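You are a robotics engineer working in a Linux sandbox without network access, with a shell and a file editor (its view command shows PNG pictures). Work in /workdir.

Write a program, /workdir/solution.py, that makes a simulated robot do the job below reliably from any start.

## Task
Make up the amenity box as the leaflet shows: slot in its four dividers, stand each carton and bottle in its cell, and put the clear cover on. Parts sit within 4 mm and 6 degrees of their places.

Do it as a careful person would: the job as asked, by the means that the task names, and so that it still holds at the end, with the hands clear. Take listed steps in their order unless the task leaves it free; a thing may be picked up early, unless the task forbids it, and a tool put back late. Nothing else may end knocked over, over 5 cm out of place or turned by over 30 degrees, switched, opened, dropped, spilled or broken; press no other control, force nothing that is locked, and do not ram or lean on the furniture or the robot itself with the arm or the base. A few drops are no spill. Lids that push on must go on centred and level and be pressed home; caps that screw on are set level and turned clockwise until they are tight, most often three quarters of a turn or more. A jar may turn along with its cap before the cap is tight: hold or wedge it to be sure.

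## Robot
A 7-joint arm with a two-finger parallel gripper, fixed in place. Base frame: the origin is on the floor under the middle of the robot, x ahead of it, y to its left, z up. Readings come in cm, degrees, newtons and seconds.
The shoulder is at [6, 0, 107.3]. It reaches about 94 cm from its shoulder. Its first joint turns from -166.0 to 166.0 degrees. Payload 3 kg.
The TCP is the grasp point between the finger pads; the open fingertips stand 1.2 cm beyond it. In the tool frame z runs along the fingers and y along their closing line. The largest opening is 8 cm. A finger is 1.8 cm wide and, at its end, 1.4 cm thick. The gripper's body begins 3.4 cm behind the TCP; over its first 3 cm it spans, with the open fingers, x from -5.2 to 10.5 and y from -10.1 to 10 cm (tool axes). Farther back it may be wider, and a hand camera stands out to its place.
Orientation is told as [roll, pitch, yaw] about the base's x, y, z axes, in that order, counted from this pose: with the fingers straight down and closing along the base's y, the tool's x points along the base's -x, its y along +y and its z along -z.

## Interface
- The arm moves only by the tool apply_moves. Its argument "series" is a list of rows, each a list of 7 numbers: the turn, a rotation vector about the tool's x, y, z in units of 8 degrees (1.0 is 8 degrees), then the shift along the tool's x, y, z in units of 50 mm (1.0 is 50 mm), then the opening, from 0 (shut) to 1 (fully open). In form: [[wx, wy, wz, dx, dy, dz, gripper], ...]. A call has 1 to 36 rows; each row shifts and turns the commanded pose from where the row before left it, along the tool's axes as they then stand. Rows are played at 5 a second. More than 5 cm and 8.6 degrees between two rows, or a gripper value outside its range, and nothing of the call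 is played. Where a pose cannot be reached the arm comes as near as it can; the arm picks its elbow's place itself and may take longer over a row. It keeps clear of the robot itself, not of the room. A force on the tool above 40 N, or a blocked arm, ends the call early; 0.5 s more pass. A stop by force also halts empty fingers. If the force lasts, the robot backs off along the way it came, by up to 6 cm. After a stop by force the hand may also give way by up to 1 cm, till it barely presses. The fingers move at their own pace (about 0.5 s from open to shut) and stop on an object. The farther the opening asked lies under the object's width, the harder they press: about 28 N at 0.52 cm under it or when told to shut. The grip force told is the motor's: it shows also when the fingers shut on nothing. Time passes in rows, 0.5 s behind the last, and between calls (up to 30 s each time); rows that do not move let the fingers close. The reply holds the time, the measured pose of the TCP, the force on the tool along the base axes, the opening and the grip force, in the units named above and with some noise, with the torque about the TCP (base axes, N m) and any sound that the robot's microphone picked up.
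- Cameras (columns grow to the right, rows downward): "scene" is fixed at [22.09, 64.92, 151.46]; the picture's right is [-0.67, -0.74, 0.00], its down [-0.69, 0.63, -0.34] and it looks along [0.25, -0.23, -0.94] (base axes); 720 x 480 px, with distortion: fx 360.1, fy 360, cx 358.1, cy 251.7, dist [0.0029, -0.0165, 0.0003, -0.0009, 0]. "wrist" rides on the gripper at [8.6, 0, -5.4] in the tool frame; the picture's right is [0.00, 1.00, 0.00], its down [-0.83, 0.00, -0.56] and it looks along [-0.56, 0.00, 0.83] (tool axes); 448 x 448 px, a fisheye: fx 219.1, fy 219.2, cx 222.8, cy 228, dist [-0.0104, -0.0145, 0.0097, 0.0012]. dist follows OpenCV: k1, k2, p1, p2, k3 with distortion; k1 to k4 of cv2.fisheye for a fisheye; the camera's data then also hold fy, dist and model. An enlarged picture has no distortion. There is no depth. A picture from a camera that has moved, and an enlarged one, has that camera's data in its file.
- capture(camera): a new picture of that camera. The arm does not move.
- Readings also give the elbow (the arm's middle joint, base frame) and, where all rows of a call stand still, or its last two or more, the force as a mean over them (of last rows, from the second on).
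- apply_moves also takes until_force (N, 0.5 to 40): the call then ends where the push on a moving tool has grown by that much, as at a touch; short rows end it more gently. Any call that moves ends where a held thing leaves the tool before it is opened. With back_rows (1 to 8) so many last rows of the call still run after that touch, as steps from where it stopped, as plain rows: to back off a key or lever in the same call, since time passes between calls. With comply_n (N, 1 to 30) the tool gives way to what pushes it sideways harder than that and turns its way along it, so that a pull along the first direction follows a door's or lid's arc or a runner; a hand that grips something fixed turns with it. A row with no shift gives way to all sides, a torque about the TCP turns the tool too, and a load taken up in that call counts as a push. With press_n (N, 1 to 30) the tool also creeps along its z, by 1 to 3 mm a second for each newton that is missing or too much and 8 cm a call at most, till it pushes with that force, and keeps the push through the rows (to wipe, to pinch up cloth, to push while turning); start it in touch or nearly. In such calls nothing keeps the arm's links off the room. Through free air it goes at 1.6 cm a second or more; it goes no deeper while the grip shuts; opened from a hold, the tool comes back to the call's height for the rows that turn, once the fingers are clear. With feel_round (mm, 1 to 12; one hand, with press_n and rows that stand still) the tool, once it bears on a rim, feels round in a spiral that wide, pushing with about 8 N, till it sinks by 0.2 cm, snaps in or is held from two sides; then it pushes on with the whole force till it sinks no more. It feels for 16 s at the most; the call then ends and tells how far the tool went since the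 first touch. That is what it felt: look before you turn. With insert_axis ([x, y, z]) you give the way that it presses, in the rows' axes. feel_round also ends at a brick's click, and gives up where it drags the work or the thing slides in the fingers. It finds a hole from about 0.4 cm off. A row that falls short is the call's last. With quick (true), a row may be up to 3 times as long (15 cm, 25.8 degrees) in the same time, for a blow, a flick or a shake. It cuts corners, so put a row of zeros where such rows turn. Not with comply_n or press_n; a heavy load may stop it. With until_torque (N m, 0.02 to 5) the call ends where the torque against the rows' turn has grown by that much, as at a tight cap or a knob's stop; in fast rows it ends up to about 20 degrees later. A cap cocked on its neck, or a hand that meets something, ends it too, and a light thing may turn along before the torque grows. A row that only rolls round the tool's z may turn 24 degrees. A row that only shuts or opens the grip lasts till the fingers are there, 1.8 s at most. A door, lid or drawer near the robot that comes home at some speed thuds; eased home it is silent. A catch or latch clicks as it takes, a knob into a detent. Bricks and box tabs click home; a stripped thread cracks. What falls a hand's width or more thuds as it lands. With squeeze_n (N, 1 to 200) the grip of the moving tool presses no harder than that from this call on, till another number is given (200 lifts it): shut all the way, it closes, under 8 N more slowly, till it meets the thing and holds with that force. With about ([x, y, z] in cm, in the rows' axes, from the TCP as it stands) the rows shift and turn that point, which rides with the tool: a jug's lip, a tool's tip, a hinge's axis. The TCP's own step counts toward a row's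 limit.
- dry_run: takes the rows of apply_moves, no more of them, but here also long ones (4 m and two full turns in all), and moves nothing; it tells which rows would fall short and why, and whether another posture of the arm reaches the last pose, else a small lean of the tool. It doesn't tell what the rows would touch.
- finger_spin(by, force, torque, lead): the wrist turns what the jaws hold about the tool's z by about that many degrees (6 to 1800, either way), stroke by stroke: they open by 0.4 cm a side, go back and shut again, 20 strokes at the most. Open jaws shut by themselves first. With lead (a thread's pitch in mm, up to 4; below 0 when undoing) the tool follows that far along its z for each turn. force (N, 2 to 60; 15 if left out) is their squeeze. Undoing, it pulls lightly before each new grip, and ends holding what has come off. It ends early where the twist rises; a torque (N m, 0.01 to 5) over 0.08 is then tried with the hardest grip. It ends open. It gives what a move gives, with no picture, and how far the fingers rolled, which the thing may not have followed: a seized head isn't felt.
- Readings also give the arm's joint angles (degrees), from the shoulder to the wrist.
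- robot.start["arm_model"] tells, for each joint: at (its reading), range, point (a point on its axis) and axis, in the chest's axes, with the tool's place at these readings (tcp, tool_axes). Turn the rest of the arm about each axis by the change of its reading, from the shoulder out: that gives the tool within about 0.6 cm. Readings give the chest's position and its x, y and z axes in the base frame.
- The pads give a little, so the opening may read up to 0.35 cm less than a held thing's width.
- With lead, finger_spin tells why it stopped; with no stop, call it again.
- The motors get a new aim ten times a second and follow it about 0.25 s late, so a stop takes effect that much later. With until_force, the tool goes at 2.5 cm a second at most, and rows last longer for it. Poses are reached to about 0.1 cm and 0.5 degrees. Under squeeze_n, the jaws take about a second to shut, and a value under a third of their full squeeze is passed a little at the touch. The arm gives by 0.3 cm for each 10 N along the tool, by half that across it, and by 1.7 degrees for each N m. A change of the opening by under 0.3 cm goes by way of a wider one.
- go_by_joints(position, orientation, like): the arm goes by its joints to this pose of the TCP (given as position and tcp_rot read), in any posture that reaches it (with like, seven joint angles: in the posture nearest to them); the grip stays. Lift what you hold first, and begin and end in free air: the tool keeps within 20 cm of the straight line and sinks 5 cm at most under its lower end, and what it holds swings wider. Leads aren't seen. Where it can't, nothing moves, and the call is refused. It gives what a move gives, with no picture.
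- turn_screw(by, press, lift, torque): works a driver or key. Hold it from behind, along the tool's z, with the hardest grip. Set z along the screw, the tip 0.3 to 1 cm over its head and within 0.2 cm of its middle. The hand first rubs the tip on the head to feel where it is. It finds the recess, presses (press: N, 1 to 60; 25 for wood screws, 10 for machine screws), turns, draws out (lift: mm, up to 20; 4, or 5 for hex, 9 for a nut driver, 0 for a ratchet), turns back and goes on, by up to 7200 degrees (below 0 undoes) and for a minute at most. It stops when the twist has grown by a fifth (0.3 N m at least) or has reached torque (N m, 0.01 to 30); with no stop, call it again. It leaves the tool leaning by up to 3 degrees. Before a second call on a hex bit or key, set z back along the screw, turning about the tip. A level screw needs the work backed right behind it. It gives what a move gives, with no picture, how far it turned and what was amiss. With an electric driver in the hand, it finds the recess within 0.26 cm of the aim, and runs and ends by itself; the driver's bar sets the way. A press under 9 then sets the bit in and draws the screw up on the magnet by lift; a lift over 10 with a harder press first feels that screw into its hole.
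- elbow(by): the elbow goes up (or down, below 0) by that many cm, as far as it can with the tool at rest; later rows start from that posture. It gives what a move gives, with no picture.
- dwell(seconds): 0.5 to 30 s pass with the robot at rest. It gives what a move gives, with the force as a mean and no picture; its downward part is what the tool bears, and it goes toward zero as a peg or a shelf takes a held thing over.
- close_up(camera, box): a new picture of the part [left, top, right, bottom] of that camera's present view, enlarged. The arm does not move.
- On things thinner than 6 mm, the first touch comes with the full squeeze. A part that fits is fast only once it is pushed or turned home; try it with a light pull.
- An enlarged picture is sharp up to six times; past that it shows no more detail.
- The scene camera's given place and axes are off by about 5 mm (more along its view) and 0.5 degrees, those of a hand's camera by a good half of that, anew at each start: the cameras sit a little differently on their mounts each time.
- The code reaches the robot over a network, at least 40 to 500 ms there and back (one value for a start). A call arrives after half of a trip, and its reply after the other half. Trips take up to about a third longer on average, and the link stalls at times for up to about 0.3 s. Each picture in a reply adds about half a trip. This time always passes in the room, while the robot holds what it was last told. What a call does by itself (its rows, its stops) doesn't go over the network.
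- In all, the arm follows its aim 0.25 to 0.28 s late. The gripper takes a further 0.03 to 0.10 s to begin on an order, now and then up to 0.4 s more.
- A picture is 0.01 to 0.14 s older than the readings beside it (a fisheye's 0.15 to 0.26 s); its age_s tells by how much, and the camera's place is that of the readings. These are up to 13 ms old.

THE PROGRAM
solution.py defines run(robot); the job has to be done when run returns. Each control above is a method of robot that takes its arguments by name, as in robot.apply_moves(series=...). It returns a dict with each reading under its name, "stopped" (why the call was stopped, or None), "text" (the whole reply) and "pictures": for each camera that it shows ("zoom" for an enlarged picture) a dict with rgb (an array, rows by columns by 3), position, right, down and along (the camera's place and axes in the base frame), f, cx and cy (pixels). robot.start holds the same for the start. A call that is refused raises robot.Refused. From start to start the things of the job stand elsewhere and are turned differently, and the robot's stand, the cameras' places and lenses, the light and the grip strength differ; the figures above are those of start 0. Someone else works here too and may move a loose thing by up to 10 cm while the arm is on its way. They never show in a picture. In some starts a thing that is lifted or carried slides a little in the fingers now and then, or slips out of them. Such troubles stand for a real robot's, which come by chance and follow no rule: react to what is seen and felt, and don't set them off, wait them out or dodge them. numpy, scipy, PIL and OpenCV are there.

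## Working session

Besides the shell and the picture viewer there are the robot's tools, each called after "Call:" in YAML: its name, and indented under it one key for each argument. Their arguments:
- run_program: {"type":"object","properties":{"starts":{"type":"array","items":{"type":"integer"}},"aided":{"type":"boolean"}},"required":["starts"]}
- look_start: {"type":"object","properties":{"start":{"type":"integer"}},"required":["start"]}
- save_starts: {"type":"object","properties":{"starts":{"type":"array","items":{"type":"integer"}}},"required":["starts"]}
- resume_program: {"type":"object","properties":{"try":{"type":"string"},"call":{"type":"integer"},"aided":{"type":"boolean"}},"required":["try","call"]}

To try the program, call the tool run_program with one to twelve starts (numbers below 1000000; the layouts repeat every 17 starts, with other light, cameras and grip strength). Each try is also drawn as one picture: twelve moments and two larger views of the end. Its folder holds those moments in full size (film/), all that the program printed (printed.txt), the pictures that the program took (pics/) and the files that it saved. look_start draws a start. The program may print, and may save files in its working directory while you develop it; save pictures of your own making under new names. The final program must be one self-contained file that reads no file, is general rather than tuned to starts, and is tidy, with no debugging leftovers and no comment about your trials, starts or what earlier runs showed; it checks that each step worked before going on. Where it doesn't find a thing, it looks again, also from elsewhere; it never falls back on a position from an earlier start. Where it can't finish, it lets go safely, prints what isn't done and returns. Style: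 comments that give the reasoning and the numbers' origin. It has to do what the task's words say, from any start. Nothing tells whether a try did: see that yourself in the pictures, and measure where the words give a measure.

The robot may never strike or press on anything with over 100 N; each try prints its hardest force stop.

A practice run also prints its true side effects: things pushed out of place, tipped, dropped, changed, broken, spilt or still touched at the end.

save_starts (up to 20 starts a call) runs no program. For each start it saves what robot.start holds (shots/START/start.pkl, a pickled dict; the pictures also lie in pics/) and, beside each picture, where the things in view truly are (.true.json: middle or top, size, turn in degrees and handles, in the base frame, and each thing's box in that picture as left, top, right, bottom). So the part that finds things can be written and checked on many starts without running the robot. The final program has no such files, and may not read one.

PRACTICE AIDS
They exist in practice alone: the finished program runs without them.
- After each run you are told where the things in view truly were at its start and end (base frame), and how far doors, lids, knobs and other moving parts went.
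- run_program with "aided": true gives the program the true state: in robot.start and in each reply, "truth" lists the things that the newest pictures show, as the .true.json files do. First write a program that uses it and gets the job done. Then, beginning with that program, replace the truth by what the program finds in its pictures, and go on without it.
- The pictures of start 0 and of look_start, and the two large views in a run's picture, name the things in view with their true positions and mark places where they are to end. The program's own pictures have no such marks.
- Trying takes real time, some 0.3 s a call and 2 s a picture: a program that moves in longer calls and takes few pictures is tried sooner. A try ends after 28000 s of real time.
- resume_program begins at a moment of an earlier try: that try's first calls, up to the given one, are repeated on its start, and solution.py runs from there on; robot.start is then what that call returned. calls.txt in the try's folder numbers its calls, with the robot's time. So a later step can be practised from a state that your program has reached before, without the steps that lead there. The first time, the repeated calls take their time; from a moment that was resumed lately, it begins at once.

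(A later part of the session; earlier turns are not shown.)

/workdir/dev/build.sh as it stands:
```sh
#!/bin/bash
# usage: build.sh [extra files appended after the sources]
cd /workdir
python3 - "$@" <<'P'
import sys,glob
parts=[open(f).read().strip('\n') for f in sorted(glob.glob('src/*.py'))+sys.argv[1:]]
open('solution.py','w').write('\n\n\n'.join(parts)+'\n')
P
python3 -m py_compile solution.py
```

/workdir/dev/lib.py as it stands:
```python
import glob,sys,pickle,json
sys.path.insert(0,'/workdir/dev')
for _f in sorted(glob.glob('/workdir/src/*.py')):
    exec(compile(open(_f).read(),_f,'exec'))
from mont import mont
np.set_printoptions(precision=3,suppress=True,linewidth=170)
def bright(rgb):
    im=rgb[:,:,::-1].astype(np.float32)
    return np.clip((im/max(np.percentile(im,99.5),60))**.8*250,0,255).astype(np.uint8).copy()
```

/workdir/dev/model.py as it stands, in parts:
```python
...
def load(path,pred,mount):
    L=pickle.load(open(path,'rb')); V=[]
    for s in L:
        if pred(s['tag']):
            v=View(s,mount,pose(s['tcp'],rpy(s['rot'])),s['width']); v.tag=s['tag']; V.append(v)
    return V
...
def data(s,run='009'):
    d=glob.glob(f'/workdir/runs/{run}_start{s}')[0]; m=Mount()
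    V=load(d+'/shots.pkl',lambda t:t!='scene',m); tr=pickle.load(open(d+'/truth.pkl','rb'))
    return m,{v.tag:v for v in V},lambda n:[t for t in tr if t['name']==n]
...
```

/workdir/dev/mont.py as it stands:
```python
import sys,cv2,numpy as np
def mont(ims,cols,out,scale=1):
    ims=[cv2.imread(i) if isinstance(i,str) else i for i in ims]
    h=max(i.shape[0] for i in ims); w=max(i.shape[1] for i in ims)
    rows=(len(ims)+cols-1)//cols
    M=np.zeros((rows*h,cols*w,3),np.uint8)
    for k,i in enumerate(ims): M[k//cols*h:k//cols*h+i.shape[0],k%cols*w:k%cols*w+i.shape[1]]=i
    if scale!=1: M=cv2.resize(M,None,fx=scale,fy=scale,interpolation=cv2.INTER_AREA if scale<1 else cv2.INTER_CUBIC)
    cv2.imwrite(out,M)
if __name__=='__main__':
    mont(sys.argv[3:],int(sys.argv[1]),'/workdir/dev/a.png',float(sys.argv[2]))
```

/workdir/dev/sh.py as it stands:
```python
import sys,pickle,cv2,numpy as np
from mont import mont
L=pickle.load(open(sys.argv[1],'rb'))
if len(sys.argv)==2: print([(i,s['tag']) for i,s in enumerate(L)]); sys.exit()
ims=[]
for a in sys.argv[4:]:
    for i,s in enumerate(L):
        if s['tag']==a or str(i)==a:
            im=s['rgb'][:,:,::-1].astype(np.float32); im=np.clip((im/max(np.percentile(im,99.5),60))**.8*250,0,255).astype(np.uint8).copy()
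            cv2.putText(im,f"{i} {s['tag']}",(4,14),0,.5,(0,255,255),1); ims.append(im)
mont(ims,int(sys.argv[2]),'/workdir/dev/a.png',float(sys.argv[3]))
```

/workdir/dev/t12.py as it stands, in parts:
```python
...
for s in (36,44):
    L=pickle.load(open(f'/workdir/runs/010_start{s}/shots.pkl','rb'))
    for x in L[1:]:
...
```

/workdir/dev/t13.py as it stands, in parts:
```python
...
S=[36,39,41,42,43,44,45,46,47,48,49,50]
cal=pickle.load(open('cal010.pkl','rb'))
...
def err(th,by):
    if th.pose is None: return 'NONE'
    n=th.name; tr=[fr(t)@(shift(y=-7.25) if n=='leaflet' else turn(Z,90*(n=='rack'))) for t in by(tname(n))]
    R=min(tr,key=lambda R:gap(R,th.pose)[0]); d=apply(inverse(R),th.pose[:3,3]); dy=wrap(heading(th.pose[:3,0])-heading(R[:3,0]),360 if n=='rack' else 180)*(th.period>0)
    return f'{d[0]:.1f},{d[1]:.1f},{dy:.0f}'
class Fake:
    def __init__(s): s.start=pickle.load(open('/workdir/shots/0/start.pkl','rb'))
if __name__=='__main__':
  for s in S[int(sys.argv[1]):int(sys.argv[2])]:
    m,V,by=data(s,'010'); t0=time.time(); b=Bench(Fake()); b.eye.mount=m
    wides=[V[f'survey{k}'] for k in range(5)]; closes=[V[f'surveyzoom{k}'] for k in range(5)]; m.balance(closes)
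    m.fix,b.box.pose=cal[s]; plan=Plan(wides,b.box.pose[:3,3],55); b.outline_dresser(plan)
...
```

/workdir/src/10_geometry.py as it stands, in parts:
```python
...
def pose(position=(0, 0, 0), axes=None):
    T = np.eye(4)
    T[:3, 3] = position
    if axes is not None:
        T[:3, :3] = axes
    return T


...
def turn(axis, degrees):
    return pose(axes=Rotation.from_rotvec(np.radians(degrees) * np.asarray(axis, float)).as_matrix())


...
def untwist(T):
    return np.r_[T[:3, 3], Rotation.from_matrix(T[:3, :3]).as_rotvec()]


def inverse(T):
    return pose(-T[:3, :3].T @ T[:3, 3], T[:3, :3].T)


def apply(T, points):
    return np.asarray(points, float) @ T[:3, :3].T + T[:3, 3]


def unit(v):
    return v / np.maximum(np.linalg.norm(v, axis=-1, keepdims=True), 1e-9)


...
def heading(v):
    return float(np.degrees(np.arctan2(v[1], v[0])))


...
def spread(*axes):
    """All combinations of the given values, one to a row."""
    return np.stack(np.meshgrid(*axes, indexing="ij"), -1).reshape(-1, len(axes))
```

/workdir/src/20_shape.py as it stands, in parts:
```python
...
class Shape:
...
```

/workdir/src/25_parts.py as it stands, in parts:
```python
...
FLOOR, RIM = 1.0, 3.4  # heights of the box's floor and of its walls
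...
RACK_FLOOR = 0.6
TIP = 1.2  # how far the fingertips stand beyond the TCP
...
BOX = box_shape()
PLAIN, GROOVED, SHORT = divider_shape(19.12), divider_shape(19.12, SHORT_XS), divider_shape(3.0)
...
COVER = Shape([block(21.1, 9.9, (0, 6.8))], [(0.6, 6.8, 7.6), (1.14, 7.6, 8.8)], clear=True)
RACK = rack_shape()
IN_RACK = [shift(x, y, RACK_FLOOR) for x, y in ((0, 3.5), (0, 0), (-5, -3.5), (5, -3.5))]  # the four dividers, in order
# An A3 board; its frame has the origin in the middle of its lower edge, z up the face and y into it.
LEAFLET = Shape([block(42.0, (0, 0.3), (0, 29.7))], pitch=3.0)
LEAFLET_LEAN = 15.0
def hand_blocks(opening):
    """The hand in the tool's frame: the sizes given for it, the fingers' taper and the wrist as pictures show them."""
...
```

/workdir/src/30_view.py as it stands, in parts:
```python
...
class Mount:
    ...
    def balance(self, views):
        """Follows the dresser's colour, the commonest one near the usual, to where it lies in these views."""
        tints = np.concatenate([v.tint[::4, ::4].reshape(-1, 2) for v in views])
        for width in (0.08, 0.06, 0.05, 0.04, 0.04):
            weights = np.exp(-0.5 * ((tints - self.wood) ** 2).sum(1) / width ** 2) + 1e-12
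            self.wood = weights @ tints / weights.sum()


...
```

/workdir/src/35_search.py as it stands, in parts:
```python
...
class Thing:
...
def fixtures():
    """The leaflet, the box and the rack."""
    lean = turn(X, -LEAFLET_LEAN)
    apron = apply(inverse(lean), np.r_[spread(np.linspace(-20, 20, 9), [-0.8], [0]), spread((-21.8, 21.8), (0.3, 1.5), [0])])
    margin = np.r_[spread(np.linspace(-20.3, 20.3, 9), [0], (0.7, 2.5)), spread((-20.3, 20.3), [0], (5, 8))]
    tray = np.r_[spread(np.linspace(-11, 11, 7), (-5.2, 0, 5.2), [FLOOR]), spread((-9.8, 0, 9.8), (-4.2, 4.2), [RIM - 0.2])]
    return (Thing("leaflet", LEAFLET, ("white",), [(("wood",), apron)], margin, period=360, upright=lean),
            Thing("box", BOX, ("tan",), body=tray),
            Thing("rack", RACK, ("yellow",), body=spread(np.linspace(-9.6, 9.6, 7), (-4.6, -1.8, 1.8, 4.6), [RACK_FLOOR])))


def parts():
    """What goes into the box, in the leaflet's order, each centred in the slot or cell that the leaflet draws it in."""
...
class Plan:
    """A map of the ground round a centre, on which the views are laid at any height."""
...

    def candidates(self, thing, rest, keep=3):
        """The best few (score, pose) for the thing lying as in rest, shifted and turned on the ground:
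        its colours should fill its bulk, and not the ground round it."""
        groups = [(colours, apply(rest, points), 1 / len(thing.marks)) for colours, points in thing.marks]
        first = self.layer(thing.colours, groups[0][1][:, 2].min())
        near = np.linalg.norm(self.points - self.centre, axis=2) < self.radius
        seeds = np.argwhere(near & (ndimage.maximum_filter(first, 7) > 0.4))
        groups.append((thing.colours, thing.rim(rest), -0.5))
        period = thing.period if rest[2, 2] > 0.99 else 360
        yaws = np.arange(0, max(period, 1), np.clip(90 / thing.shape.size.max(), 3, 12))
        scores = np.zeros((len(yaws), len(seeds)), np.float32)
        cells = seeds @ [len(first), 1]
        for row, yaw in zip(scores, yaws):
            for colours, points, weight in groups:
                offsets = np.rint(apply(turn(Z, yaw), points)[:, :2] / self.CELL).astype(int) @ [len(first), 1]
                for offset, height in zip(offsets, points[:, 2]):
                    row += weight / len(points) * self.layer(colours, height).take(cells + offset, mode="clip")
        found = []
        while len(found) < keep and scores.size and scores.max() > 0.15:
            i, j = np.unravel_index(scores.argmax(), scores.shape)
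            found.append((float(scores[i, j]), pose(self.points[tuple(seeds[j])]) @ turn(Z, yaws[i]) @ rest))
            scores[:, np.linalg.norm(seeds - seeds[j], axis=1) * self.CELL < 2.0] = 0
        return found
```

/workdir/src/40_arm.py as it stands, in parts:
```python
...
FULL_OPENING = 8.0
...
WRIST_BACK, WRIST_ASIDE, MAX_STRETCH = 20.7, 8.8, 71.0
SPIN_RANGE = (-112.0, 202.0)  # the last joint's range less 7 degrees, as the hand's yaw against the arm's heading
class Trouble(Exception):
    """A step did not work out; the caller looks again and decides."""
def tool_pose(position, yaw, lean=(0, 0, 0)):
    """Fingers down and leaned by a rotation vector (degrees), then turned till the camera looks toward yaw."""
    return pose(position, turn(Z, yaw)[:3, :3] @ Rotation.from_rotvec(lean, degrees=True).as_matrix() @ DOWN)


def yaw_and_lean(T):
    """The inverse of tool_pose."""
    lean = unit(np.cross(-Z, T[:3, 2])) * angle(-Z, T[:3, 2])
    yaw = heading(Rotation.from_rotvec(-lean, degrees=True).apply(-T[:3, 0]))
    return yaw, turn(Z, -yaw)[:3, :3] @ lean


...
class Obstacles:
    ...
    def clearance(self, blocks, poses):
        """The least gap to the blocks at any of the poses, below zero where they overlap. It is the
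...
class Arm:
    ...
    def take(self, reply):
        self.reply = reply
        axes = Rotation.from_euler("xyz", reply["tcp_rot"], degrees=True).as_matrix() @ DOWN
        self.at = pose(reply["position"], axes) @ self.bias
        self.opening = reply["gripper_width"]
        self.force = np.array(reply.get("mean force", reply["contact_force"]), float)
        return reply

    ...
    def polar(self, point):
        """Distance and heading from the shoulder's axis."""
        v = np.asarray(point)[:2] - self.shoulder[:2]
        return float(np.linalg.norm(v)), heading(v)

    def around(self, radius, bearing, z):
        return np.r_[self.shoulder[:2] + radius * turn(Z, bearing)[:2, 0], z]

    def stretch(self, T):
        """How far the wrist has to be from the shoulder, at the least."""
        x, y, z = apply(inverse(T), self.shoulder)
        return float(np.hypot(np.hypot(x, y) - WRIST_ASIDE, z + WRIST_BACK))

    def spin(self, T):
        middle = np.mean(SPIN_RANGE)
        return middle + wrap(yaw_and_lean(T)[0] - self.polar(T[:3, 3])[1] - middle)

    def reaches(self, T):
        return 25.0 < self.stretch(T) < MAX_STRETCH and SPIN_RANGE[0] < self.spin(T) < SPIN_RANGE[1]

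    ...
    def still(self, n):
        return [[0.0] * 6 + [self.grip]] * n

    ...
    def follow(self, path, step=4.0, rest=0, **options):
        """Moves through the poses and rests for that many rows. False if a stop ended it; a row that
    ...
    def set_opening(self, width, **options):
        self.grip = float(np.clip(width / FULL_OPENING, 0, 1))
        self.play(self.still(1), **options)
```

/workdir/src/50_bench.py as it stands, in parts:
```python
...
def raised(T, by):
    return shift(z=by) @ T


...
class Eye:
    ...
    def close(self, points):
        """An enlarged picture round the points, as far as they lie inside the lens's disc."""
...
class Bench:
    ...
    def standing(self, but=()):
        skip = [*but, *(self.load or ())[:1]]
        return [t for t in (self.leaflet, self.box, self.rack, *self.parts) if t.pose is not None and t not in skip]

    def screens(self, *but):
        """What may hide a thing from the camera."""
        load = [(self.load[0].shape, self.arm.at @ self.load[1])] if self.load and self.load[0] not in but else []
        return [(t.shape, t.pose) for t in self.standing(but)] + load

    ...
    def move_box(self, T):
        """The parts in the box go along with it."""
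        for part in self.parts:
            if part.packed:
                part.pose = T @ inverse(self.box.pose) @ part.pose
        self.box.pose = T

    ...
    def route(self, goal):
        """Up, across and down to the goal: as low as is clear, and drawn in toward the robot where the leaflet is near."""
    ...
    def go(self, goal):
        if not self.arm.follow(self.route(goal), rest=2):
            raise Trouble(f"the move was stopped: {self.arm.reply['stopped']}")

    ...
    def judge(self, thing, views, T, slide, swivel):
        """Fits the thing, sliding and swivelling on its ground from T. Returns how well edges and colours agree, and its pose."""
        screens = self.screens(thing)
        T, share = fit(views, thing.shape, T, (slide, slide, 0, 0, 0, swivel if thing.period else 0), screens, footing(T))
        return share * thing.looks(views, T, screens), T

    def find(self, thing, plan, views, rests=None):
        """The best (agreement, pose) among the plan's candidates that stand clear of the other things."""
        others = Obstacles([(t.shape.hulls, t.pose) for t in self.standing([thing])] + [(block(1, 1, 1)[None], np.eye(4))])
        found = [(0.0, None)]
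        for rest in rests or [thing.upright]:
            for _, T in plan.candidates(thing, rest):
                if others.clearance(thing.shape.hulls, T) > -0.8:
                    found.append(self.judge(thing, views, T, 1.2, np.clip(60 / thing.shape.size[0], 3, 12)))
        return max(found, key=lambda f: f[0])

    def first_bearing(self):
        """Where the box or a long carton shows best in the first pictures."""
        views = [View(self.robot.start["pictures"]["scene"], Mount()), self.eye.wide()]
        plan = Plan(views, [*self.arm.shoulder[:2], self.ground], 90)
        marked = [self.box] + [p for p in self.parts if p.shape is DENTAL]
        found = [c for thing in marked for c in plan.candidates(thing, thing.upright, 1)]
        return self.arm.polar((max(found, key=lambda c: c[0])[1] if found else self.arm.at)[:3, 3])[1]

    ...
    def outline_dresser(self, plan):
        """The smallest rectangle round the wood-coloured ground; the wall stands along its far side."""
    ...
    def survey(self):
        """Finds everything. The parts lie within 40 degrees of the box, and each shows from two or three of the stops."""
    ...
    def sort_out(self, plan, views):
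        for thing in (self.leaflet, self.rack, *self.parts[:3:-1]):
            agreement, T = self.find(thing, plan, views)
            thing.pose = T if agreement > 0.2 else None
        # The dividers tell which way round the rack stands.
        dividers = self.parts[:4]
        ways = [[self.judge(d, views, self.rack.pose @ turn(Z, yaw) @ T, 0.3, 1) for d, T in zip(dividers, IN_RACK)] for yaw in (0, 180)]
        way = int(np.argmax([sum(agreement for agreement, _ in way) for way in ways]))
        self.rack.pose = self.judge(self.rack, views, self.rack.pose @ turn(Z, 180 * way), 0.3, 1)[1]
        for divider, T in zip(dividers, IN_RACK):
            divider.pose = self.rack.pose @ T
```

View /workdir/dev/a.png

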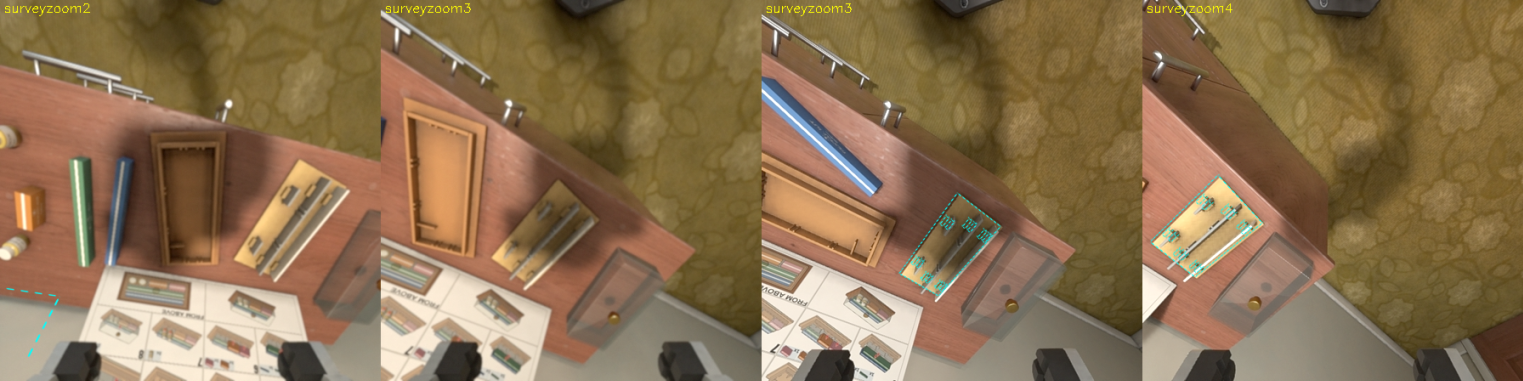

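```bash
cd /workdir && python3 - <<'P'
s=open('src/35_search.py').read()
s=s.replace('''    def candidates(self, thing, rest, keep=3):
        """The best few (score, pose) for the thing lying as in rest, shifted and turned on the ground:
        its colours should fill its bulk, and not the ground round it."""''','''    def candidates(self, thing, rest):
        """Yields (score, pose), best first, for the thing lying as in rest, shifted and turned on the ground:
        its colours should fill its bulk, and not the ground round it."""''')
s=s.replace('''        found = []
        while len(found) < keep and scores.size and scores.max() > 0.15:
            i, j = np.unravel_index(scores.argmax(), scores.shape)
            found.append((float(scores[i, j]), pose(self.points[tuple(seeds[j])]) @ turn(Z, yaws[i]) @ rest))
            scores[:, np.linalg.norm(seeds - seeds[j], axis=1) * self.CELL < 2.0] = 0
        return found''','''        scores, yaws = scores.max(0), yaws[scores.argmax(0)]
        while scores.size and scores.max() > 0.15:
            i = scores.argmax()
            yield float(scores[i]), pose(self.points[tuple(seeds[i])]) @ turn(Z, yaws[i]) @ rest
            scores[np.linalg.norm(seeds - seeds[i], axis=1) * self.CELL < 2.0] = 0''')
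s=s.replace('''Thing("rack", RACK, ("yellow",), body=spread(np.linspace(-9.6, 9.6, 7), (-4.6, -1.8, 1.8, 4.6), [RACK_FLOOR])))''','''Thing("rack", FULL_RACK, ("yellow",), body=base, period=360))''')
s=s.replace('''    return (Thing("leaflet"''','''    base = spread(np.linspace(-9.6, 9.6, 7), (-4.6, -1.8, 1.8, 4.6), [RACK_FLOOR])
    return (Thing("leaflet"''')
open('src/35_search.py','w').write(s)
s=open('src/25_parts.py').read()
s=s.replace("""# the four dividers, in order
""","""# the four dividers, in order
FULL_RACK = Shape([*RACK.blocks, *[b + T[:3, 3] for s, T in zip((PLAIN, GROOVED, SHORT, SHORT), IN_RACK) for b in s.blocks]], floor=0)
""")
open('src/25_parts.py','w').write(s)
s=open('src/50_bench.py').read()
a=s.index('        others = Obstacles([(t.shape.hulls'); b=s.index('    def first_bearing')
s=s[:a]+'''        obstacles, found = self.obstacles(thing), [(0.0, None)]
        for rest in rests or [thing.upright]:
            clear = (T for _, T in itertools.islice(plan.candidates(thing, rest), 60)
                     if obstacles.clearance(thing.shape.hulls, T) > -0.8)
            for T in itertools.islice(clear, 3):
                for yaw in (0, 180) if thing.period == 360 else (0,):  # colours may not tell its ends apart
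                    middle = pose(apply(T, thing.shape.middle))
                    start = middle @ turn(Z, yaw) @ inverse(middle) @ T
                    found.append(self.judge(thing, views, start, 1.2, np.clip(60 / thing.shape.size[0], 3, 12)))
        return max(found, key=lambda f: f[0])

'''+s[b:]
s=s.replace("for c in plan.candidates(thing, thing.upright, 1)]","for c in itertools.islice(plan.candidates(thing, thing.upright), 1)]")
a=s.index('        # The dividers tell which')
s=s[:a]+'''        self.rack.shape = RACK  # from here on the dividers are things of their own
        for divider, T in zip(self.parts, IN_RACK):
            divider.pose = self.rack.pose @ T
'''
open('src/50_bench.py','w').write(s)
P
cat > src/60_plan.py <<'P'
# ----------------------------------------------------------------------------------------------
# Choosing a grasp that suits both where a part is and where it is to go.
# ----------------------------------------------------------------------------------------------

HOVER = 4.5  # how far over a grasp the hand stops for a last look
LET_GO = 0.8  # how much the jaws open to let go
# A finger is too thick for the gap beside a carton, so a carton is let go once it is well inside its cell,
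# and slides the rest of the way: this far at the most.
MAX_SLIDE = 1.8


class Grasp:
    def __init__(self, tool, width, cost):
        """tool: the tool's pose in the part's frame; width: the part's between the pads."""
        self.tool, self.width, self.cost = tool, width, cost


def grasps(part, T):
    """Grasps from above on the part at T. The jaws close level; the hand may pitch in the plane between them."""
    corners, middle = apply(T, part.shape.corners), apply(T, part.shape.middle)
    bottom, top = corners[:, 2].min(), corners[:, 2].max()
    holds = []  # the point on top, the hand's yaw, the width, the cost
    if part.shape.cylinders and T[2, 2] > 0.9:  # by the bottle's cap or the cover's knob, from any side
        width = 2 * part.shape.cylinders[-1][0]
        holds = [(apply(T, part.shape.high[2] * Z), heading(T[:3, 0]) + yaw, width, 0) for yaw in range(0, 360, 15)]
    else:
        for axis, width in zip(T[:3, :3].T, part.shape.blocks[0, 1] - part.shape.blocks[0, 0]):
            if abs(axis[2]) < 0.3 and width < FULL_OPENING - 1.5:
                along = unit(np.cross(axis, Z))
                room = np.abs((corners - middle) @ along).max() - 1.3
                for offset, yaw in itertools.product((0, 1.5, -1.5, 3, -3, 4.5, -4.5, 6, -6, 8, -8), (0, 180)):
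                    if abs(offset) <= max(room, 0):
                        point = np.r_[(middle + offset * along)[:2], top]
                        holds.append((point, heading(along) + yaw, width, abs(offset) / 3 + width / 2))
    for (point, yaw, width, cost), pitch in itertools.product(holds, (0, 10, -10, 20, -20, 32, -32, 45, -45)):
        # The pads, 1.5 cm high, come to lie just under the top; the fingers' corners stay off the ground.
        dip = TIP * np.cos(np.radians(pitch)) + 0.9 * abs(np.sin(np.radians(pitch)))
        z = max(top - 0.3 - abs(pitch) / 300, bottom + dip + 0.15)
        yield Grasp(inverse(T) @ tool_pose((*point[:2], z), yaw, pitch * Y), width, cost + abs(pitch) / 8)


def alike(part, T):
    """The poses in which the part looks as it does at T."""
    return [T @ turn(Z, yaw) for yaw in range(0, 360, part.period or 15)]


class Planner(Bench):
    def strain(self, T):
        """A cost for nearing the arm's limits at T or over it; infinite beyond them."""
        if not (self.arm.reaches(T) and self.arm.reaches(raised(T, 8))) or T[2, 2] > -0.6:
            return np.inf
        return (abs(self.arm.spin(T) - np.mean(SPIN_RANGE)) / 140) ** 4 + max(0, self.arm.stretch(T) - MAX_STRETCH + 2) / 2

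    def room(self, obstacles, T, opening):
        """The hand's clearance at T and on the way down to it."""
        return obstacles.clearance(hand_blocks(opening), [raised(T, z) for z in (0, 1.5, 4, 7)])

    def opening_for(self, obstacles, T, width):
        """The widest opening with which the jaws get round the part, and a cost for how tight that is."""
        for cost, play in enumerate((1.8, 1.2, 0.7)):
            room = self.room(obstacles, T, min(width + play, FULL_OPENING))
            if room > 0.25 or (room > 0.1 and T[2, 3] < self.ground + 1.8):
                return min(width + play, FULL_OPENING), cost + 2 * max(0, 0.8 - room)
        return None, np.inf

    def slide_for(self, obstacles, T, width, most):
        """How far over T the hand has to let go so as to touch nothing; infinite if that is more than most."""
        for slide in np.arange(0, most + 0.01, 0.15):
            if obstacles.clearance(hand_blocks(width + LET_GO), raised(T, slide)) > 0.15:
                return slide if self.room(obstacles, raised(T, slide), width + LET_GO) > 0.1 else np.inf
        return np.inf

    def plan(self, part, targets, most):
        """The cheapest (grasp, opening, target) among the (cost, pose) targets, or None. The cheap test of
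        reach orders the pairs; the dear one of clearance stops once no later pair can win."""
        obstacles, pairs, openings, best = self.obstacles(part), [], {}, (np.inf, None)
        for grasp in grasps(part, part.pose):
            cost = grasp.cost + self.strain(part.pose @ grasp.tool)
            if cost < np.inf:
                pairs += [(cost + more + self.strain(T @ grasp.tool), grasp, T) for more, T in targets]
        for cost, grasp, T in sorted(pairs, key=lambda pair: pair[0]):
            if cost >= best[0]:
                break
            if grasp not in openings:
                openings[grasp] = self.opening_for(obstacles, part.pose @ grasp.tool, grasp.width)
            opening, tightness = openings[grasp]
            if cost + tightness < best[0]:
                cost += tightness + 1.5 * self.slide_for(obstacles, T @ grasp.tool, grasp.width, most)
                best = min(best, (cost, (grasp, opening, T)), key=lambda b: b[0])
        return best[1]

    def plan_packing(self, part):
        return self.plan(part, [(0, T) for T in alike(part, self.box.pose @ part.place)], MAX_SLIDE)
P
cd dev && cat > t15.py <<'P'
from t13 import *
def setup(s):
    f=f'bench{s}.pkl'; b=Planner(Fake())
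    import os
    if not os.path.exists(f):
        m,V,by=data(s,'010'); b.eye.mount=m
        wides=[V[f'survey{k}'] for k in range(5)]; closes=[V[f'surveyzoom{k}'] for k in range(5)]; m.balance(closes)
        m.fix,b.box.pose=cal[s]; plan=Plan(wides,b.box.pose[:3,3],55); b.outline_dresser(plan); b.sort_out(plan,closes)
        print(s,'; '.join(f'{t.name[:7]} ({err(t,by)})' for t in (b.leaflet,b.rack)))
        pickle.dump((b.top,[t.pose for t in b.standing()]),open(f,'wb'))
    b.top,P=pickle.load(open(f,'rb')); b.rack.shape=RACK
    for t,T in zip((b.leaflet,b.box,b.rack,*b.parts),P): t.pose=T
    return b
if __name__=='__main__':
  for s in S[int(sys.argv[1]):int(sys.argv[2])]:
    b=setup(s); t0=time.time(); out=[]
    for p in b.parts:
        r=b.plan_packing(p)
        if r:
            g,o,T=r; A=p.pose@g.tool; B=T@g.tool; sl=b.slide_for(b.obstacles(p),B,g.width,MAX_SLIDE)
            out.append(f'{p.name[:6]} x{g.tool[0,3]:.0f} p{yaw_and_lean(A)[1][1]:.0f} s{b.arm.spin(A):.0f}>{b.arm.spin(B):.0f} o{o-g.width:.1f} d{sl:.1f}'.replace(' x0','').replace(' x-0','').replace(' p0','').replace(' p-0','').replace(' o1.8','').replace(' d0.0',''))
        else: out.append(p.name[:6]+' NONE')
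        p.pose=b.box.pose@p.place; p.packed=True
    print(s,s%17,round(time.time()-t0,1),'; '.join(out))
P
export OMP_NUM_THREADS=1 OPENBLAS_NUM_THREADS=1; python3 t15.py 0 6 > /tmp/a & python3 t15.py 6 12 >/tmp/b; wait; cat /tmp/a /tmp/b
```

```text
36 leaflet (-0.0,0.2,-0); rack (-0.1,-0.1,0)
36 2 18.0 plain  NONE; groove s164>88; left s s-15>-5; right  s-13>-0; blue d NONE; green  s99>88 d1.6; shower s119>82 d1.1; sewing s19>87 d1.1; left b s51>61; right  s41>49; cover s78>13
39 leaflet (-0.1,0.2,-0); rack (-0.1,0.0,-0)
39 5 19.8 plain  NONE; groove x-8 p10 s155>74 d0.1; left s s-21>-13; right  s-18>-7; blue d NONE; green  s116>80 d1.6; shower s122>74 d1.1; sewing s-37>80 d1.1; left b s39>54; right  s34>42; cover p-10 s54>-10
41 leaflet (0.1,0.3,0); rack (-0.1,-0.0,-0)
41 7 14.1 plain  NONE; groove NONE; left s s-31>-17; right  s-27>-11; blue d s-6>77 d0.9; green  s47>77 d1.6; shower s116>71 d1.1; sewing s30>76 d1.1; left b s52>51; right  s39>39; cover p-10 s49>-13
42 leaflet (0.0,0.2,-0); rack (-0.1,0.0,-0)
42 8 15.2 plain  NONE; groove NONE; left s s-21>-14; right  s-19>-9; blue d s78>79 d1.5; green  s28>79 d1.6; shower s126>73 d1.1; sewing NONE; left b s39>53; right  s39>41; cover s73>4
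43 leaflet (-0.0,0.2,-0); rack (-0.1,0.1,0)
43 9 14.2 plain  NONE; groove NONE; left s s-32>-26; right  p-10 s-28>159 d0.8; blue d NONE; green  s117>68 d1.6; shower s-24>62 d1.1; sewing s-18>67 d1.2; left b s51>40; right  s44>43; cover p-20 s-3>98
44 leaflet (0.0,0.3,-0); rack (-0.1,-0.1,0)
44 10 10.4 plain  NONE; groove x-8 p20 s159>95 d0.4; left s s-17>8; right  p-10 s-15>14 d1.5; blue d s10>100 d0.9; green  s19>101 d1.6; shower s73>96 d1.1; sewing s3>101 d1.2; left b s44>75; right  s49>62; cover s63>26
45 leaflet (-0.0,0.3,0); rack (-0.1,0.0,0)
45 11 15.2 plain  NONE; groove NONE; left s s-11>68; right  s-10>66; blue d x-6 s17>-21 d0.9; green  s30>-21 d1.6; shower s45>-21 d1.2; sewing x2 p-32 s-65>-24 d1.5; left b s52>5; right  s47>19; cover s50>54
46 leaflet (-0.1,0.2,0); rack (-0.1,0.1,1)
46 12 15.5 plain  NONE; groove x-8 p-10 s-18>127 d0.1; left s s-14>33; right  s-12>28; blue d s15>123 d0.9; green  NONE; shower s41>126 d1.1; sewing s-18>-59 d1.1; left b s43>87; right  s46>69; cover s62>32
47 leaflet (0.0,0.1,-0); rack (-0.1,-0.0,0)
47 13 17.3 plain  NONE; groove x-8 p10 s150>75 d0.1; left s s-25>-11; right  s-22>-4; blue d s104>83 d0.9; green  s19>83 d1.6; shower s58>76 d1.1; sewing x-2 s8>84 d1.1; left b s50>57; right  s46>46; cover s73>8
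48 leaflet (0.1,0.3,0); rack (0.0,0.1,0)
48 14 11.1 plain  x5 s-39>-0; groove s-39>2; left s s-39>93; right  s-35>93; blue d s-7>-1 d0.9; green  s4>1 d1.6; shower s56>4 d1.1; sewing s4>3 d1.1; left b s44>33; right  p-10 s42>18; cover p-20 s-5>31
49 leaflet (0.2,0.2,0); rack (-0.0,-0.1,-0)
49 15 16.2 plain  NONE; groove NONE; left s s-27>-13; right  s-23>-7; blue d s4>81 d0.9; green  s22>81 d1.6; shower s61>74 d1.2; sewing s72>80 d1.2; left b s51>55; right  s52>43; cover s79>21
50 leaflet (0.3,0.2,-0); rack (-0.0,-0.2,-0)
50 16 12.6 plain  NONE; groove NONE; left s s-36>-9; right  s-32>-14; blue d s61>78 d0.9; green  s-8>78 d1.6; shower NONE; sewing s-34>79 d1.1; left b s44>45; right  s48>42; cover p-10 s-5>108
```

```bash
cd /workdir && python3 - <<'P'
s=open('src/60_plan.py').read()
s=s.replace('''    for (point, yaw, width, cost), pitch in itertools.product(holds, (0, 10, -10, 20, -20, 32, -32, 45, -45)):
        # The pads, 1.5 cm high, come to lie just under the top; the fingers' corners stay off the ground.
        dip = TIP * np.cos(np.radians(pitch)) + 0.9 * abs(np.sin(np.radians(pitch)))
        z = max(top - 0.3 - abs(pitch) / 300, bottom + dip + 0.15)
        yield Grasp(inverse(T) @ tool_pose((*point[:2], z), yaw, pitch * Y), width, cost + abs(pitch) / 8)
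''','''    # The fingertips reach 1.5 cm down the part, the height of the pads, or 1.1 where the hand has to stay higher.
    stances = [(1.5, 0), (1.1, 0)] + [(1.5 + p / 300, s * p) for p in (10, 20, 32, 45) for s in (1, -1)]
    for (point, yaw, width, cost), (depth, pitch) in itertools.product(holds, stances):
        dip = TIP * np.cos(np.radians(pitch)) + 0.9 * abs(np.sin(np.radians(pitch)))  # of the fingers' lowest corner
        z = max(top + TIP - depth, bottom + dip + 0.15)
        yield Grasp(inverse(T) @ tool_pose((*point[:2], z), yaw, pitch * Y), width, cost + abs(pitch) / 8 + (depth < 1.5))
''')
open('src/60_plan.py','w').write(s)
P
cat > src/70_pack.py <<'P'
class Packer(Planner):
    def sight(self, thing, slide=0.7):
        """Looks closely from where the hand is. True, with the pose updated, if the thing is about where it was."""
        view = self.eye.close(apply(thing.pose, thing.shape.corners))
        agreement, T = self.judge(thing, [view], thing.pose, slide, np.clip(30 * slide / thing.shape.size[0], 1, 8))
        print(f"  sight {thing.name} {agreement:.2f} moved {untwist(inverse(thing.pose) @ T)[[0, 1, 5]] * [1, 1, 57.3]}")
        if agreement < 0.25:
            return False
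        thing.pose = T
        return True

    def pick(self, part, plan):
        arm = self.arm
        grasp, opening, target = plan
        arm.grip = opening / FULL_OPENING
        self.go(raised(part.pose @ grasp.tool, HOVER))
        if not self.sight(part):
            raise Trouble("not there")
        goal = part.pose @ grasp.tool
        arm.follow([raised(goal, 2.5)] * 2)
        if not arm.follow([goal], step=0.5, rest=1, until_force=6):
            raise Trouble("touched something")
        self.sight(part, 0.2)
        held = inverse(arm.at) @ part.pose
        arm.set_opening(0)
        print(f"  closed {arm.opening} of {grasp.width}; off {untwist(grasp.tool @ held)[:3]}")
        self.load = part, held

    def measure(self):
        """Fits the box and the part in the hand to one picture."""
        part, held = self.load
        T = self.arm.at @ held
        view = self.eye.close(np.r_[apply(T, part.shape.corners), apply(self.box.pose, BOX.corners)])
        T, share = fit([view], part.shape, view.hand @ held, (0.8, 0.25, 0.8, 1.5, 8, 1.5), [], view.hand)
        self.load = part, inverse(view.hand) @ T
        B, box_share = fit([view], BOX, self.box.pose, (0.5, 0.5, 0, 0, 0, 1.5), self.screens(self.box))
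        print(f"  held {share:.2f} {untwist(self.load[1] @ inverse(held)) * [10, 10, 10, 57.3, 57.3, 57.3]} box {box_share:.2f} {untwist(inverse(self.box.pose) @ B)[[0, 1, 5]] * [10, 10, 57.3]}")
        self.move_box(B)
        return view
P
cat > dev/h.py <<'P'
import pickle, time
np.set_printoptions(precision=2,suppress=True,linewidth=170)
class Counted:
    def __init__(s,robot): s._r=robot; s.n=0; s.start=robot.start; s.Refused=robot.Refused
    def __getattr__(s,k):
        f=getattr(s._r,k)
        def g(**kw):
            s.n+=1; return f(**kw)
        return g
SHOTS=[]
_view=Eye.view
def _v(self,p):
    v=_view(self,p); SHOTS.append(dict(p,tag=str(self.robot.n),hand=v.hand,width=v.opening,fix=self.mount.fix.copy(),wood=self.mount.wood.copy())); return v
Eye.view=_v
def save(b,tag):
    st=dict(start=b.robot.start,n=b.robot.n,fix=b.eye.mount.fix,wood=b.eye.mount.wood,ground=b.ground,top=b.top,grip=b.arm.grip,bias=b.arm.bias,
        things=[(t.pose,t.packed) for t in (b.leaflet,b.box,b.rack,*b.parts)],load=b.load and (b.parts.index(b.load[0]),b.load[1]),reply=b.arm.reply)
    pickle.dump(st,open(f'state_{tag}.pkl','wb')); print(f'[state {tag} at call {b.robot.n}]')
def restore(robot,path,cls):
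    st=pickle.load(open(path,'rb')); r=Counted(robot); r.start=st['start']; r.n=st['n']; b=cls(r)
    b.eye.mount.fix,b.eye.mount.wood,b.ground,b.top,b.arm.grip,b.arm.bias=[st[k] for k in('fix','wood','ground','top','grip','bias')]
    for t,(T,p) in zip((b.leaflet,b.box,b.rack,*b.parts),st['things']): t.pose,t.packed=T,p
    b.rack.shape=RACK; b.load=st['load'] and (b.parts[st['load'][0]],st['load'][1]); b.arm.take(st['reply'])
    return b
def dump(): pickle.dump(SHOTS,open('shots.pkl','wb'))
P
cat > dev/e1.py <<'P'
def run(robot):
    b=Packer(Counted(robot)); arm=b.arm
    try:
        t=time.time(); b.survey(); print('survey',round(time.time()-t),b.ground); save(b,'survey')
        c=b.parts[-1]; r,be=arm.polar(c.pose[:3,3])
        for sp,back,h,p in ((0,13,13,-15),(60,9,15,0),(0,3,14,0)):
            G=tool_pose(arm.around(r-back,be,80+h),be+sp,p*Y); b.go(G); b.eye.close(apply(c.pose,COVER.corners))
        G=tool_pose(apply(c.pose,[0,-9*np.sign(apply(inverse(c.pose),b.box.pose[:3,3])[1])*-1,13]),heading(c.pose[:3,3]-b.box.pose[:3,3]))
        b.go(G); b.eye.close(apply(c.pose,COVER.corners)); b.eye.close(apply(c.pose,spread((-2,2),(-2,2),(6,9))))
        p=b.parts[0]; plan=b.plan_packing(p); b.pick(p,plan); save(b,'picked')
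        b.go(raised(plan[2],RIM-FLOOR+1.2)@inverse(b.load[1])); b.measure()
        a=arm.at.copy(); arm.play(arm.still(2)); print('drift',untwist(inverse(a)@arm.at)*[10,10,10,57,57,57])
        b.measure(); save(b,'hover')
    finally: dump()
P
dev/build.sh dev/h.py dev/e1.py
```

```text
(no output)
```

Call:
run_program:
  starts: [44,42]

```text
start 44: the program ran to its end; ended at 113 s after 48 calls; force stops 0; side effects: amenity plain is still touched; picture: runs/011_start44/film.png
truly, at the start (base frame, cm): amenity box middle [57.3, 53.5, 81.7], turned -33.0 degrees; plain long divider middle [39.7, 69.8, 82.2], turned 43.0 degrees; grooved long divider middle [42.2, 67.2, 82.2], turned 43.0 degrees; short divider middle [40.8, 61.3, 82.2], turned 43.0 degrees; short divider middle [48.1, 68.1, 82.2], turned 43.0 degrees; dental kit carton middle [66.8, 42.1, 82.0], turned 45.0 degrees; dental kit carton middle [70.7, 38.0, 82.0], turned 49.0 degrees; shower cap carton middle [45.3, 46.2, 82.3], turned -57.0 degrees; sewing kit carton middle [73.5, 24.3, 82.3], turned 23.0 degrees; lotion bottle middle [80.4, 21.9, 82.9], turned 45.0 degrees; lotion bottle middle [76.8, 34.9, 82.9], turned -22.0 degrees; clear cover middle [29.5, 75.2, 84.4], turned -149.0 degrees
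truly, at the end (base frame, cm): amenity box middle [57.3, 53.5, 81.7], turned -33.0 degrees; plain long divider middle [58.1, 54.9, 86.2], turned 147.0 degrees; grooved long divider middle [42.2, 67.2, 82.2], turned 43.0 degrees; short divider middle [40.8, 61.3, 82.2], turned 43.0 degrees; short divider middle [48.1, 68.1, 82.2], turned 43.0 degrees; dental kit carton middle [66.8, 42.1, 82.0], turned 45.0 degrees; dental kit carton middle [70.7, 38.0, 82.0], turned 49.0 degrees; shower cap carton middle [45.3, 46.2, 82.3], turned -57.0 degrees; sewing kit carton middle [73.5, 24.3, 82.3], turned 23.0 degrees; lotion bottle middle [80.4, 21.9, 82.9], turned 45.0 degrees; lotion bottle middle [76.8, 34.9, 82.9], turned -22.0 degrees; clear cover middle [29.5, 75.2, 84.4], turned -149.0 degrees; leaflet middle [72.8, 64.6, 94.3], turned -46.0 degrees; divider rack middle [42.1, 67.3, 80.8], turned -47.0 degrees; top amenity cupboard drawer middle [74.5, 32.1, 63.0], slid to 0.0 (shut 0.0, open 30.8)
truly, parts that move: top amenity cupboard drawer slides from 0 (shut) to 308 (open) mm: 0 at the start, 0 to 0 on the way, 0 at the end; left amenity cupboard door turns from 0 (shut) to 108 (open) degrees: 0 at the start, 0 to 0 on the way, 0 at the end
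survey 58 79.91356419754803
[state survey at call 29]
  sight plain long divider 0.81 moved [ 0.03 -0.05  0.02]
  sight plain long divider 0.82 moved [-0.    0.01 -0.01]
  closed 0.3 of 0.4; off [ 0.05  0.08 -0.09]
[state picked at call 44]
  held 0.85 [-3.45  0.22 -7.61  0.02  1.17 -0.17] box 0.77 [0.34 0.17 0.34]
drift [-0.01  0.    0.2   0.    0.   -0.5 ]
  held 0.84 [ 0.05 -0.01  0.59 -0.    0.31 -0.02] box 0.76 [-0.23 -0.16 -0.48]
[state hover at call 48]

start 42: the program crashed; ended at 103 s after 45 calls; force stops 0; side effects: none; picture: runs/011_start42/film.png
truly, at the start (base frame, cm): amenity box middle [48.3, 55.4, 81.7], turned -48.0 degrees; plain long divider middle [31.8, 70.0, 82.2], turned 45.0 degrees; grooved long divider middle [34.4, 67.4, 82.2], turned 45.0 degrees; short divider middle [33.2, 61.5, 82.2], turned 45.0 degrees; short divider middle [40.3, 68.6, 82.2], turned 45.0 degrees; dental kit carton middle [38.9, 47.6, 82.0], turned 134.0 degrees; dental kit carton middle [67.0, 42.7, 82.0], turned 63.0 degrees; shower cap carton middle [59.9, 26.7, 82.3], turned 153.0 degrees; sewing kit carton middle [81.5, 37.8, 82.3], turned -54.0 degrees; lotion bottle middle [72.8, 25.7, 82.9], turned -42.0 degrees; lotion bottle middle [53.2, 34.5, 82.9], turned -104.0 degrees; clear cover middle [22.7, 73.7, 84.4], turned 46.0 degrees
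truly, at the end (base frame, cm): amenity box middle [48.3, 55.4, 81.7], turned -48.0 degrees; plain long divider middle [32.7, 68.9, 81.8], turned 45.0 degrees; grooved long divider middle [34.4, 67.4, 82.2], turned 45.0 degrees; short divider middle [33.2, 61.5, 82.2], turned 45.0 degrees; short divider middle [40.3, 68.6, 82.2], turned 45.0 degrees; dental kit carton middle [38.9, 47.6, 82.0], turned 134.0 degrees; dental kit carton middle [67.0, 42.7, 82.0], turned 63.0 degrees; shower cap carton middle [59.9, 26.7, 82.3], turned 153.0 degrees; sewing kit carton middle [81.5, 37.8, 82.3], turned -54.0 degrees; lotion bottle middle [72.8, 25.7, 82.9], turned -42.0 degrees; lotion bottle middle [53.2, 34.5, 82.9], turned -104.0 degrees; clear cover middle [22.7, 73.7, 84.4], turned 46.0 degrees; divider rack middle [34.3, 67.5, 80.8], turned -45.0 degrees; leaflet middle [56.0, 73.4, 94.3], turned -45.0 degrees
truly, parts that move: top amenity cupboard drawer slides from 0 (shut) to 308 (open) mm: 0 at the start, 0 to 0 on the way, 0 at the end; left amenity cupboard door turns from 0 (shut) to 108 (open) degrees: 0 at the start, 0 to 0 on the way, 0 at the end
survey 57 79.93967294948557
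[state survey at call 29]
  sight plain long divider 0.81 moved [0.08 0.04 0.06]
  sight plain long divider 0.81 moved [-0.   -0.   -0.05]
  closed 0.33 of 0.4; off [-0.15  0.1   0.1 ]
[state picked at call 44]
Traceback (most recent call last):
  File "solution.py", line 1184, in run
    b.go(raised(plan[2],RIM-FLOOR+1.2)@inverse(b.load[1])); b.measure()
    ~~~~^^^^^^^^^^^^^^^^^^^^^^^^^^^^^^^^^^^^^^^^^^^^^^^^^^
  File "solution.py", line 894, in go
    raise Trouble(f"the move was stopped: {self.arm.reply['stopped']}")
<run_path>.Trouble: the move was stopped: stopped in row 8: the held thing left the tool; the commanded pose is now the measured one
```

```bash
cd /workdir && wc -l solution.py; tail -8 runs/011_start42/calls.txt | cut -c1-260; ls runs/011_start42 runs/011_start42/film; cd dev; python3 sh.py ../runs/011_start44/shots.pkl; python3 - <<'P'
from lib import *
L=pickle.load(open('/workdir/runs/011_start44/shots.pkl','rb'))
ims=[bright(s['rgb']) for s in L[-9:]]
L=pickle.load(open('/workdir/runs/011_start42/shots.pkl','rb'))
ims+=[bright(s['rgb']) for s in L[-4:-2]+L[-1:]]
mont(ims,4,'a.png',.9)
P
```

```text
1187 solution.py
38 88.8 s close_up
39 95.1 s apply_moves
40 95.4 s close_up
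41 96.9 s apply_moves
42 98.9 s apply_moves
43 99.2 s close_up
44 100.7 s apply_moves
45 103.0 s apply_moves
runs/011_start42:
calls.txt
film
film.png
pics
printed.txt
shots.pkl
solution.py
state_picked.pkl
state_survey.pkl

runs/011_start42/film:
00_0s.png
01_6s.png
02_12s.png
03_28s.png
04_38s.png
05_43s.png
06_52s.png
07_57s.png
08_75s.png
09_95s.png
10_101s.png
11_103s.png
[(0, '1'), (1, '3'), (2, '4'), (3, '6'), (4, '7'), (5, '9'), (6, '10'), (7, '12'), (8, '13'), (9, '15'), (10, '16'), (11, '18'), (12, '19'), (13, '21'), (14, '23'), (15, '25'), (16, '27'), (17, '29'), (18, '31'), (19, '33'), (20, '35'), (21, '37'), (22, '38'), (23, '40'), (24, '43'), (25, '46'), (26, '48')]
```

View /workdir/dev/a.png

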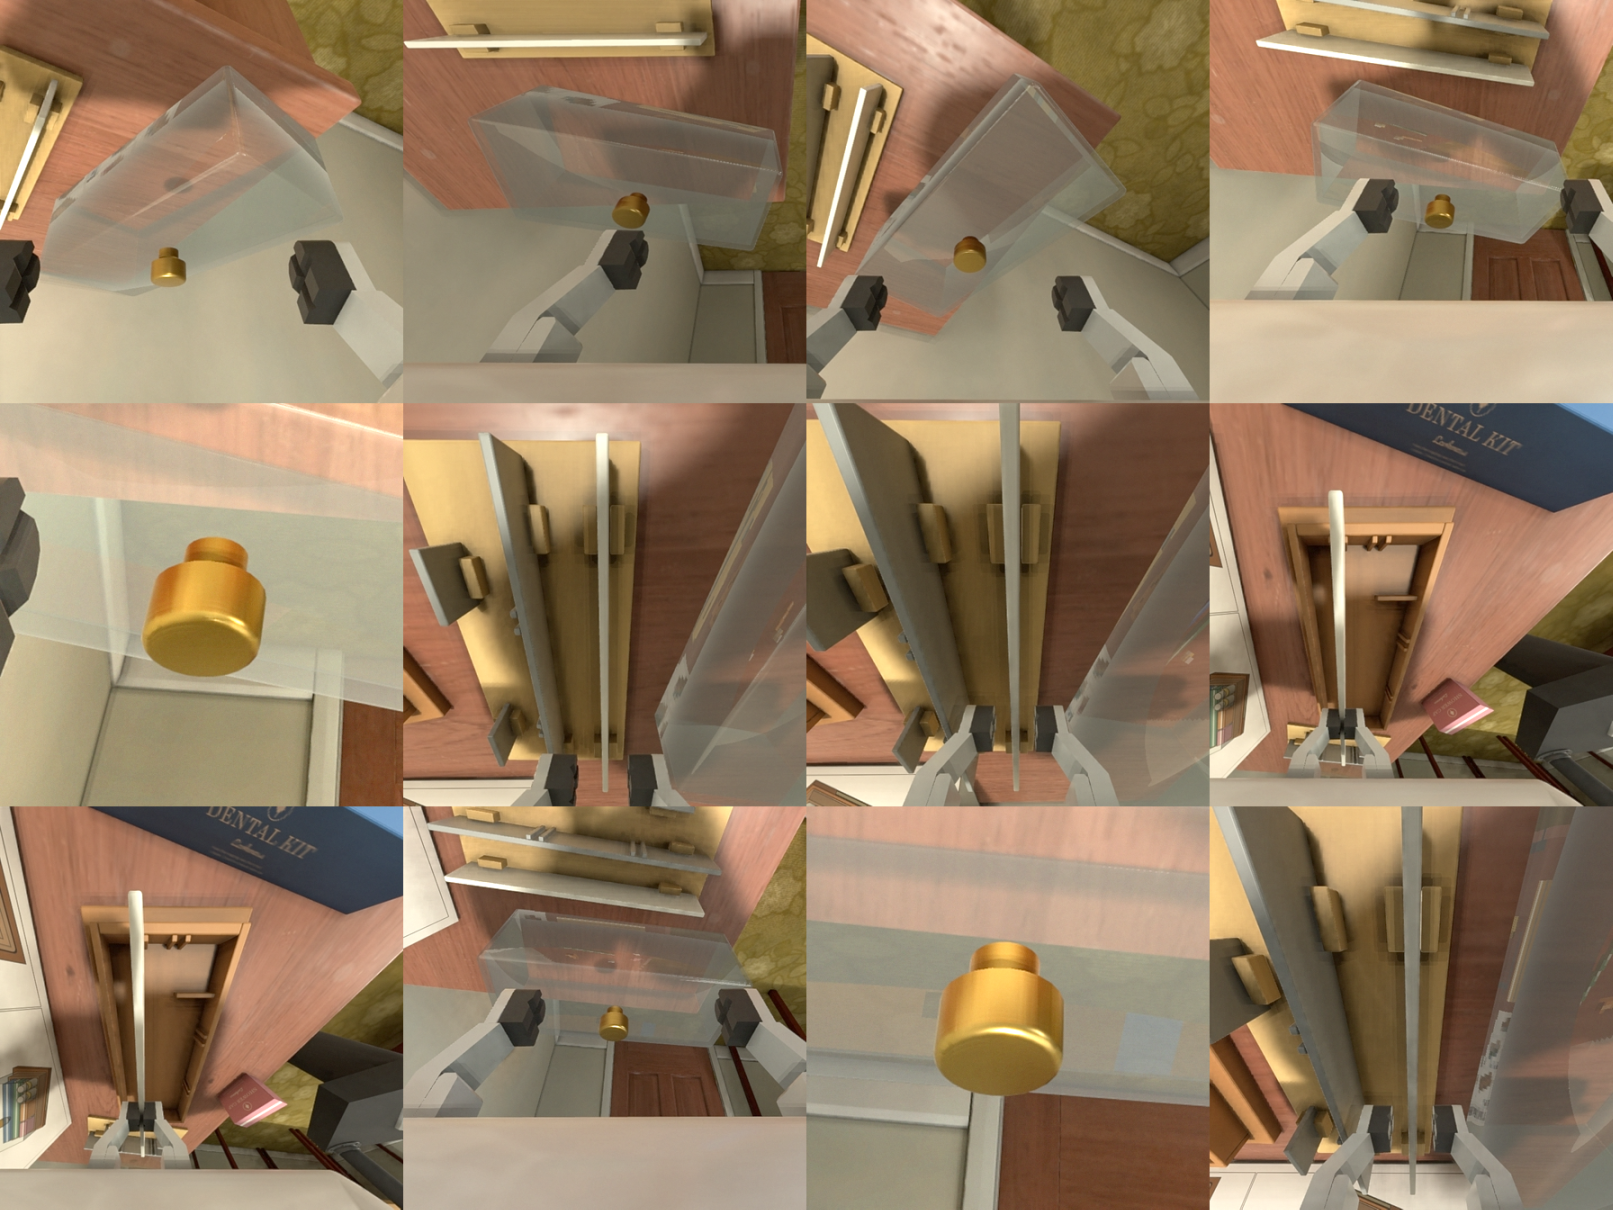

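```bash
cd /workdir && cat > dev/e2.py <<'P'
def run(robot):
    b=restore(robot,'/workdir/runs/011_start42/state_picked.pkl',Packer); arm=b.arm
    try:
        p=b.load[0]; print('tool',inverse(b.load[1])[:3,3],arm.reply['gripper_force'])
        plan=alike(p,b.box.pose@p.place)
        A=arm.at
        for z in (1,2,4,8):
            ok=arm.follow([raised(A,z)],rest=2); print(z,ok,arm.opening,arm.reply['gripper_force'],arm.force,arm.reply['stopped'])
            b.eye.close(apply(arm.at@b.load[1],p.shape.corners))
        T=min(plan,key=lambda T:b.strain(T@inverse(b.load[1])))
        path=b.route(raised(T,3.6)@inverse(b.load[1])); print(np.array([P[:3,3] for P in path]).tolist()[:6])
        for P in path[2::2]:
            ok=arm.follow([P]); print(ok,arm.opening,arm.reply['gripper_force'],arm.reply['stopped'])
            if not ok: break
    finally: dump()
P
dev/build.sh dev/h.py dev/e2.py
```

```text
(no output)
```

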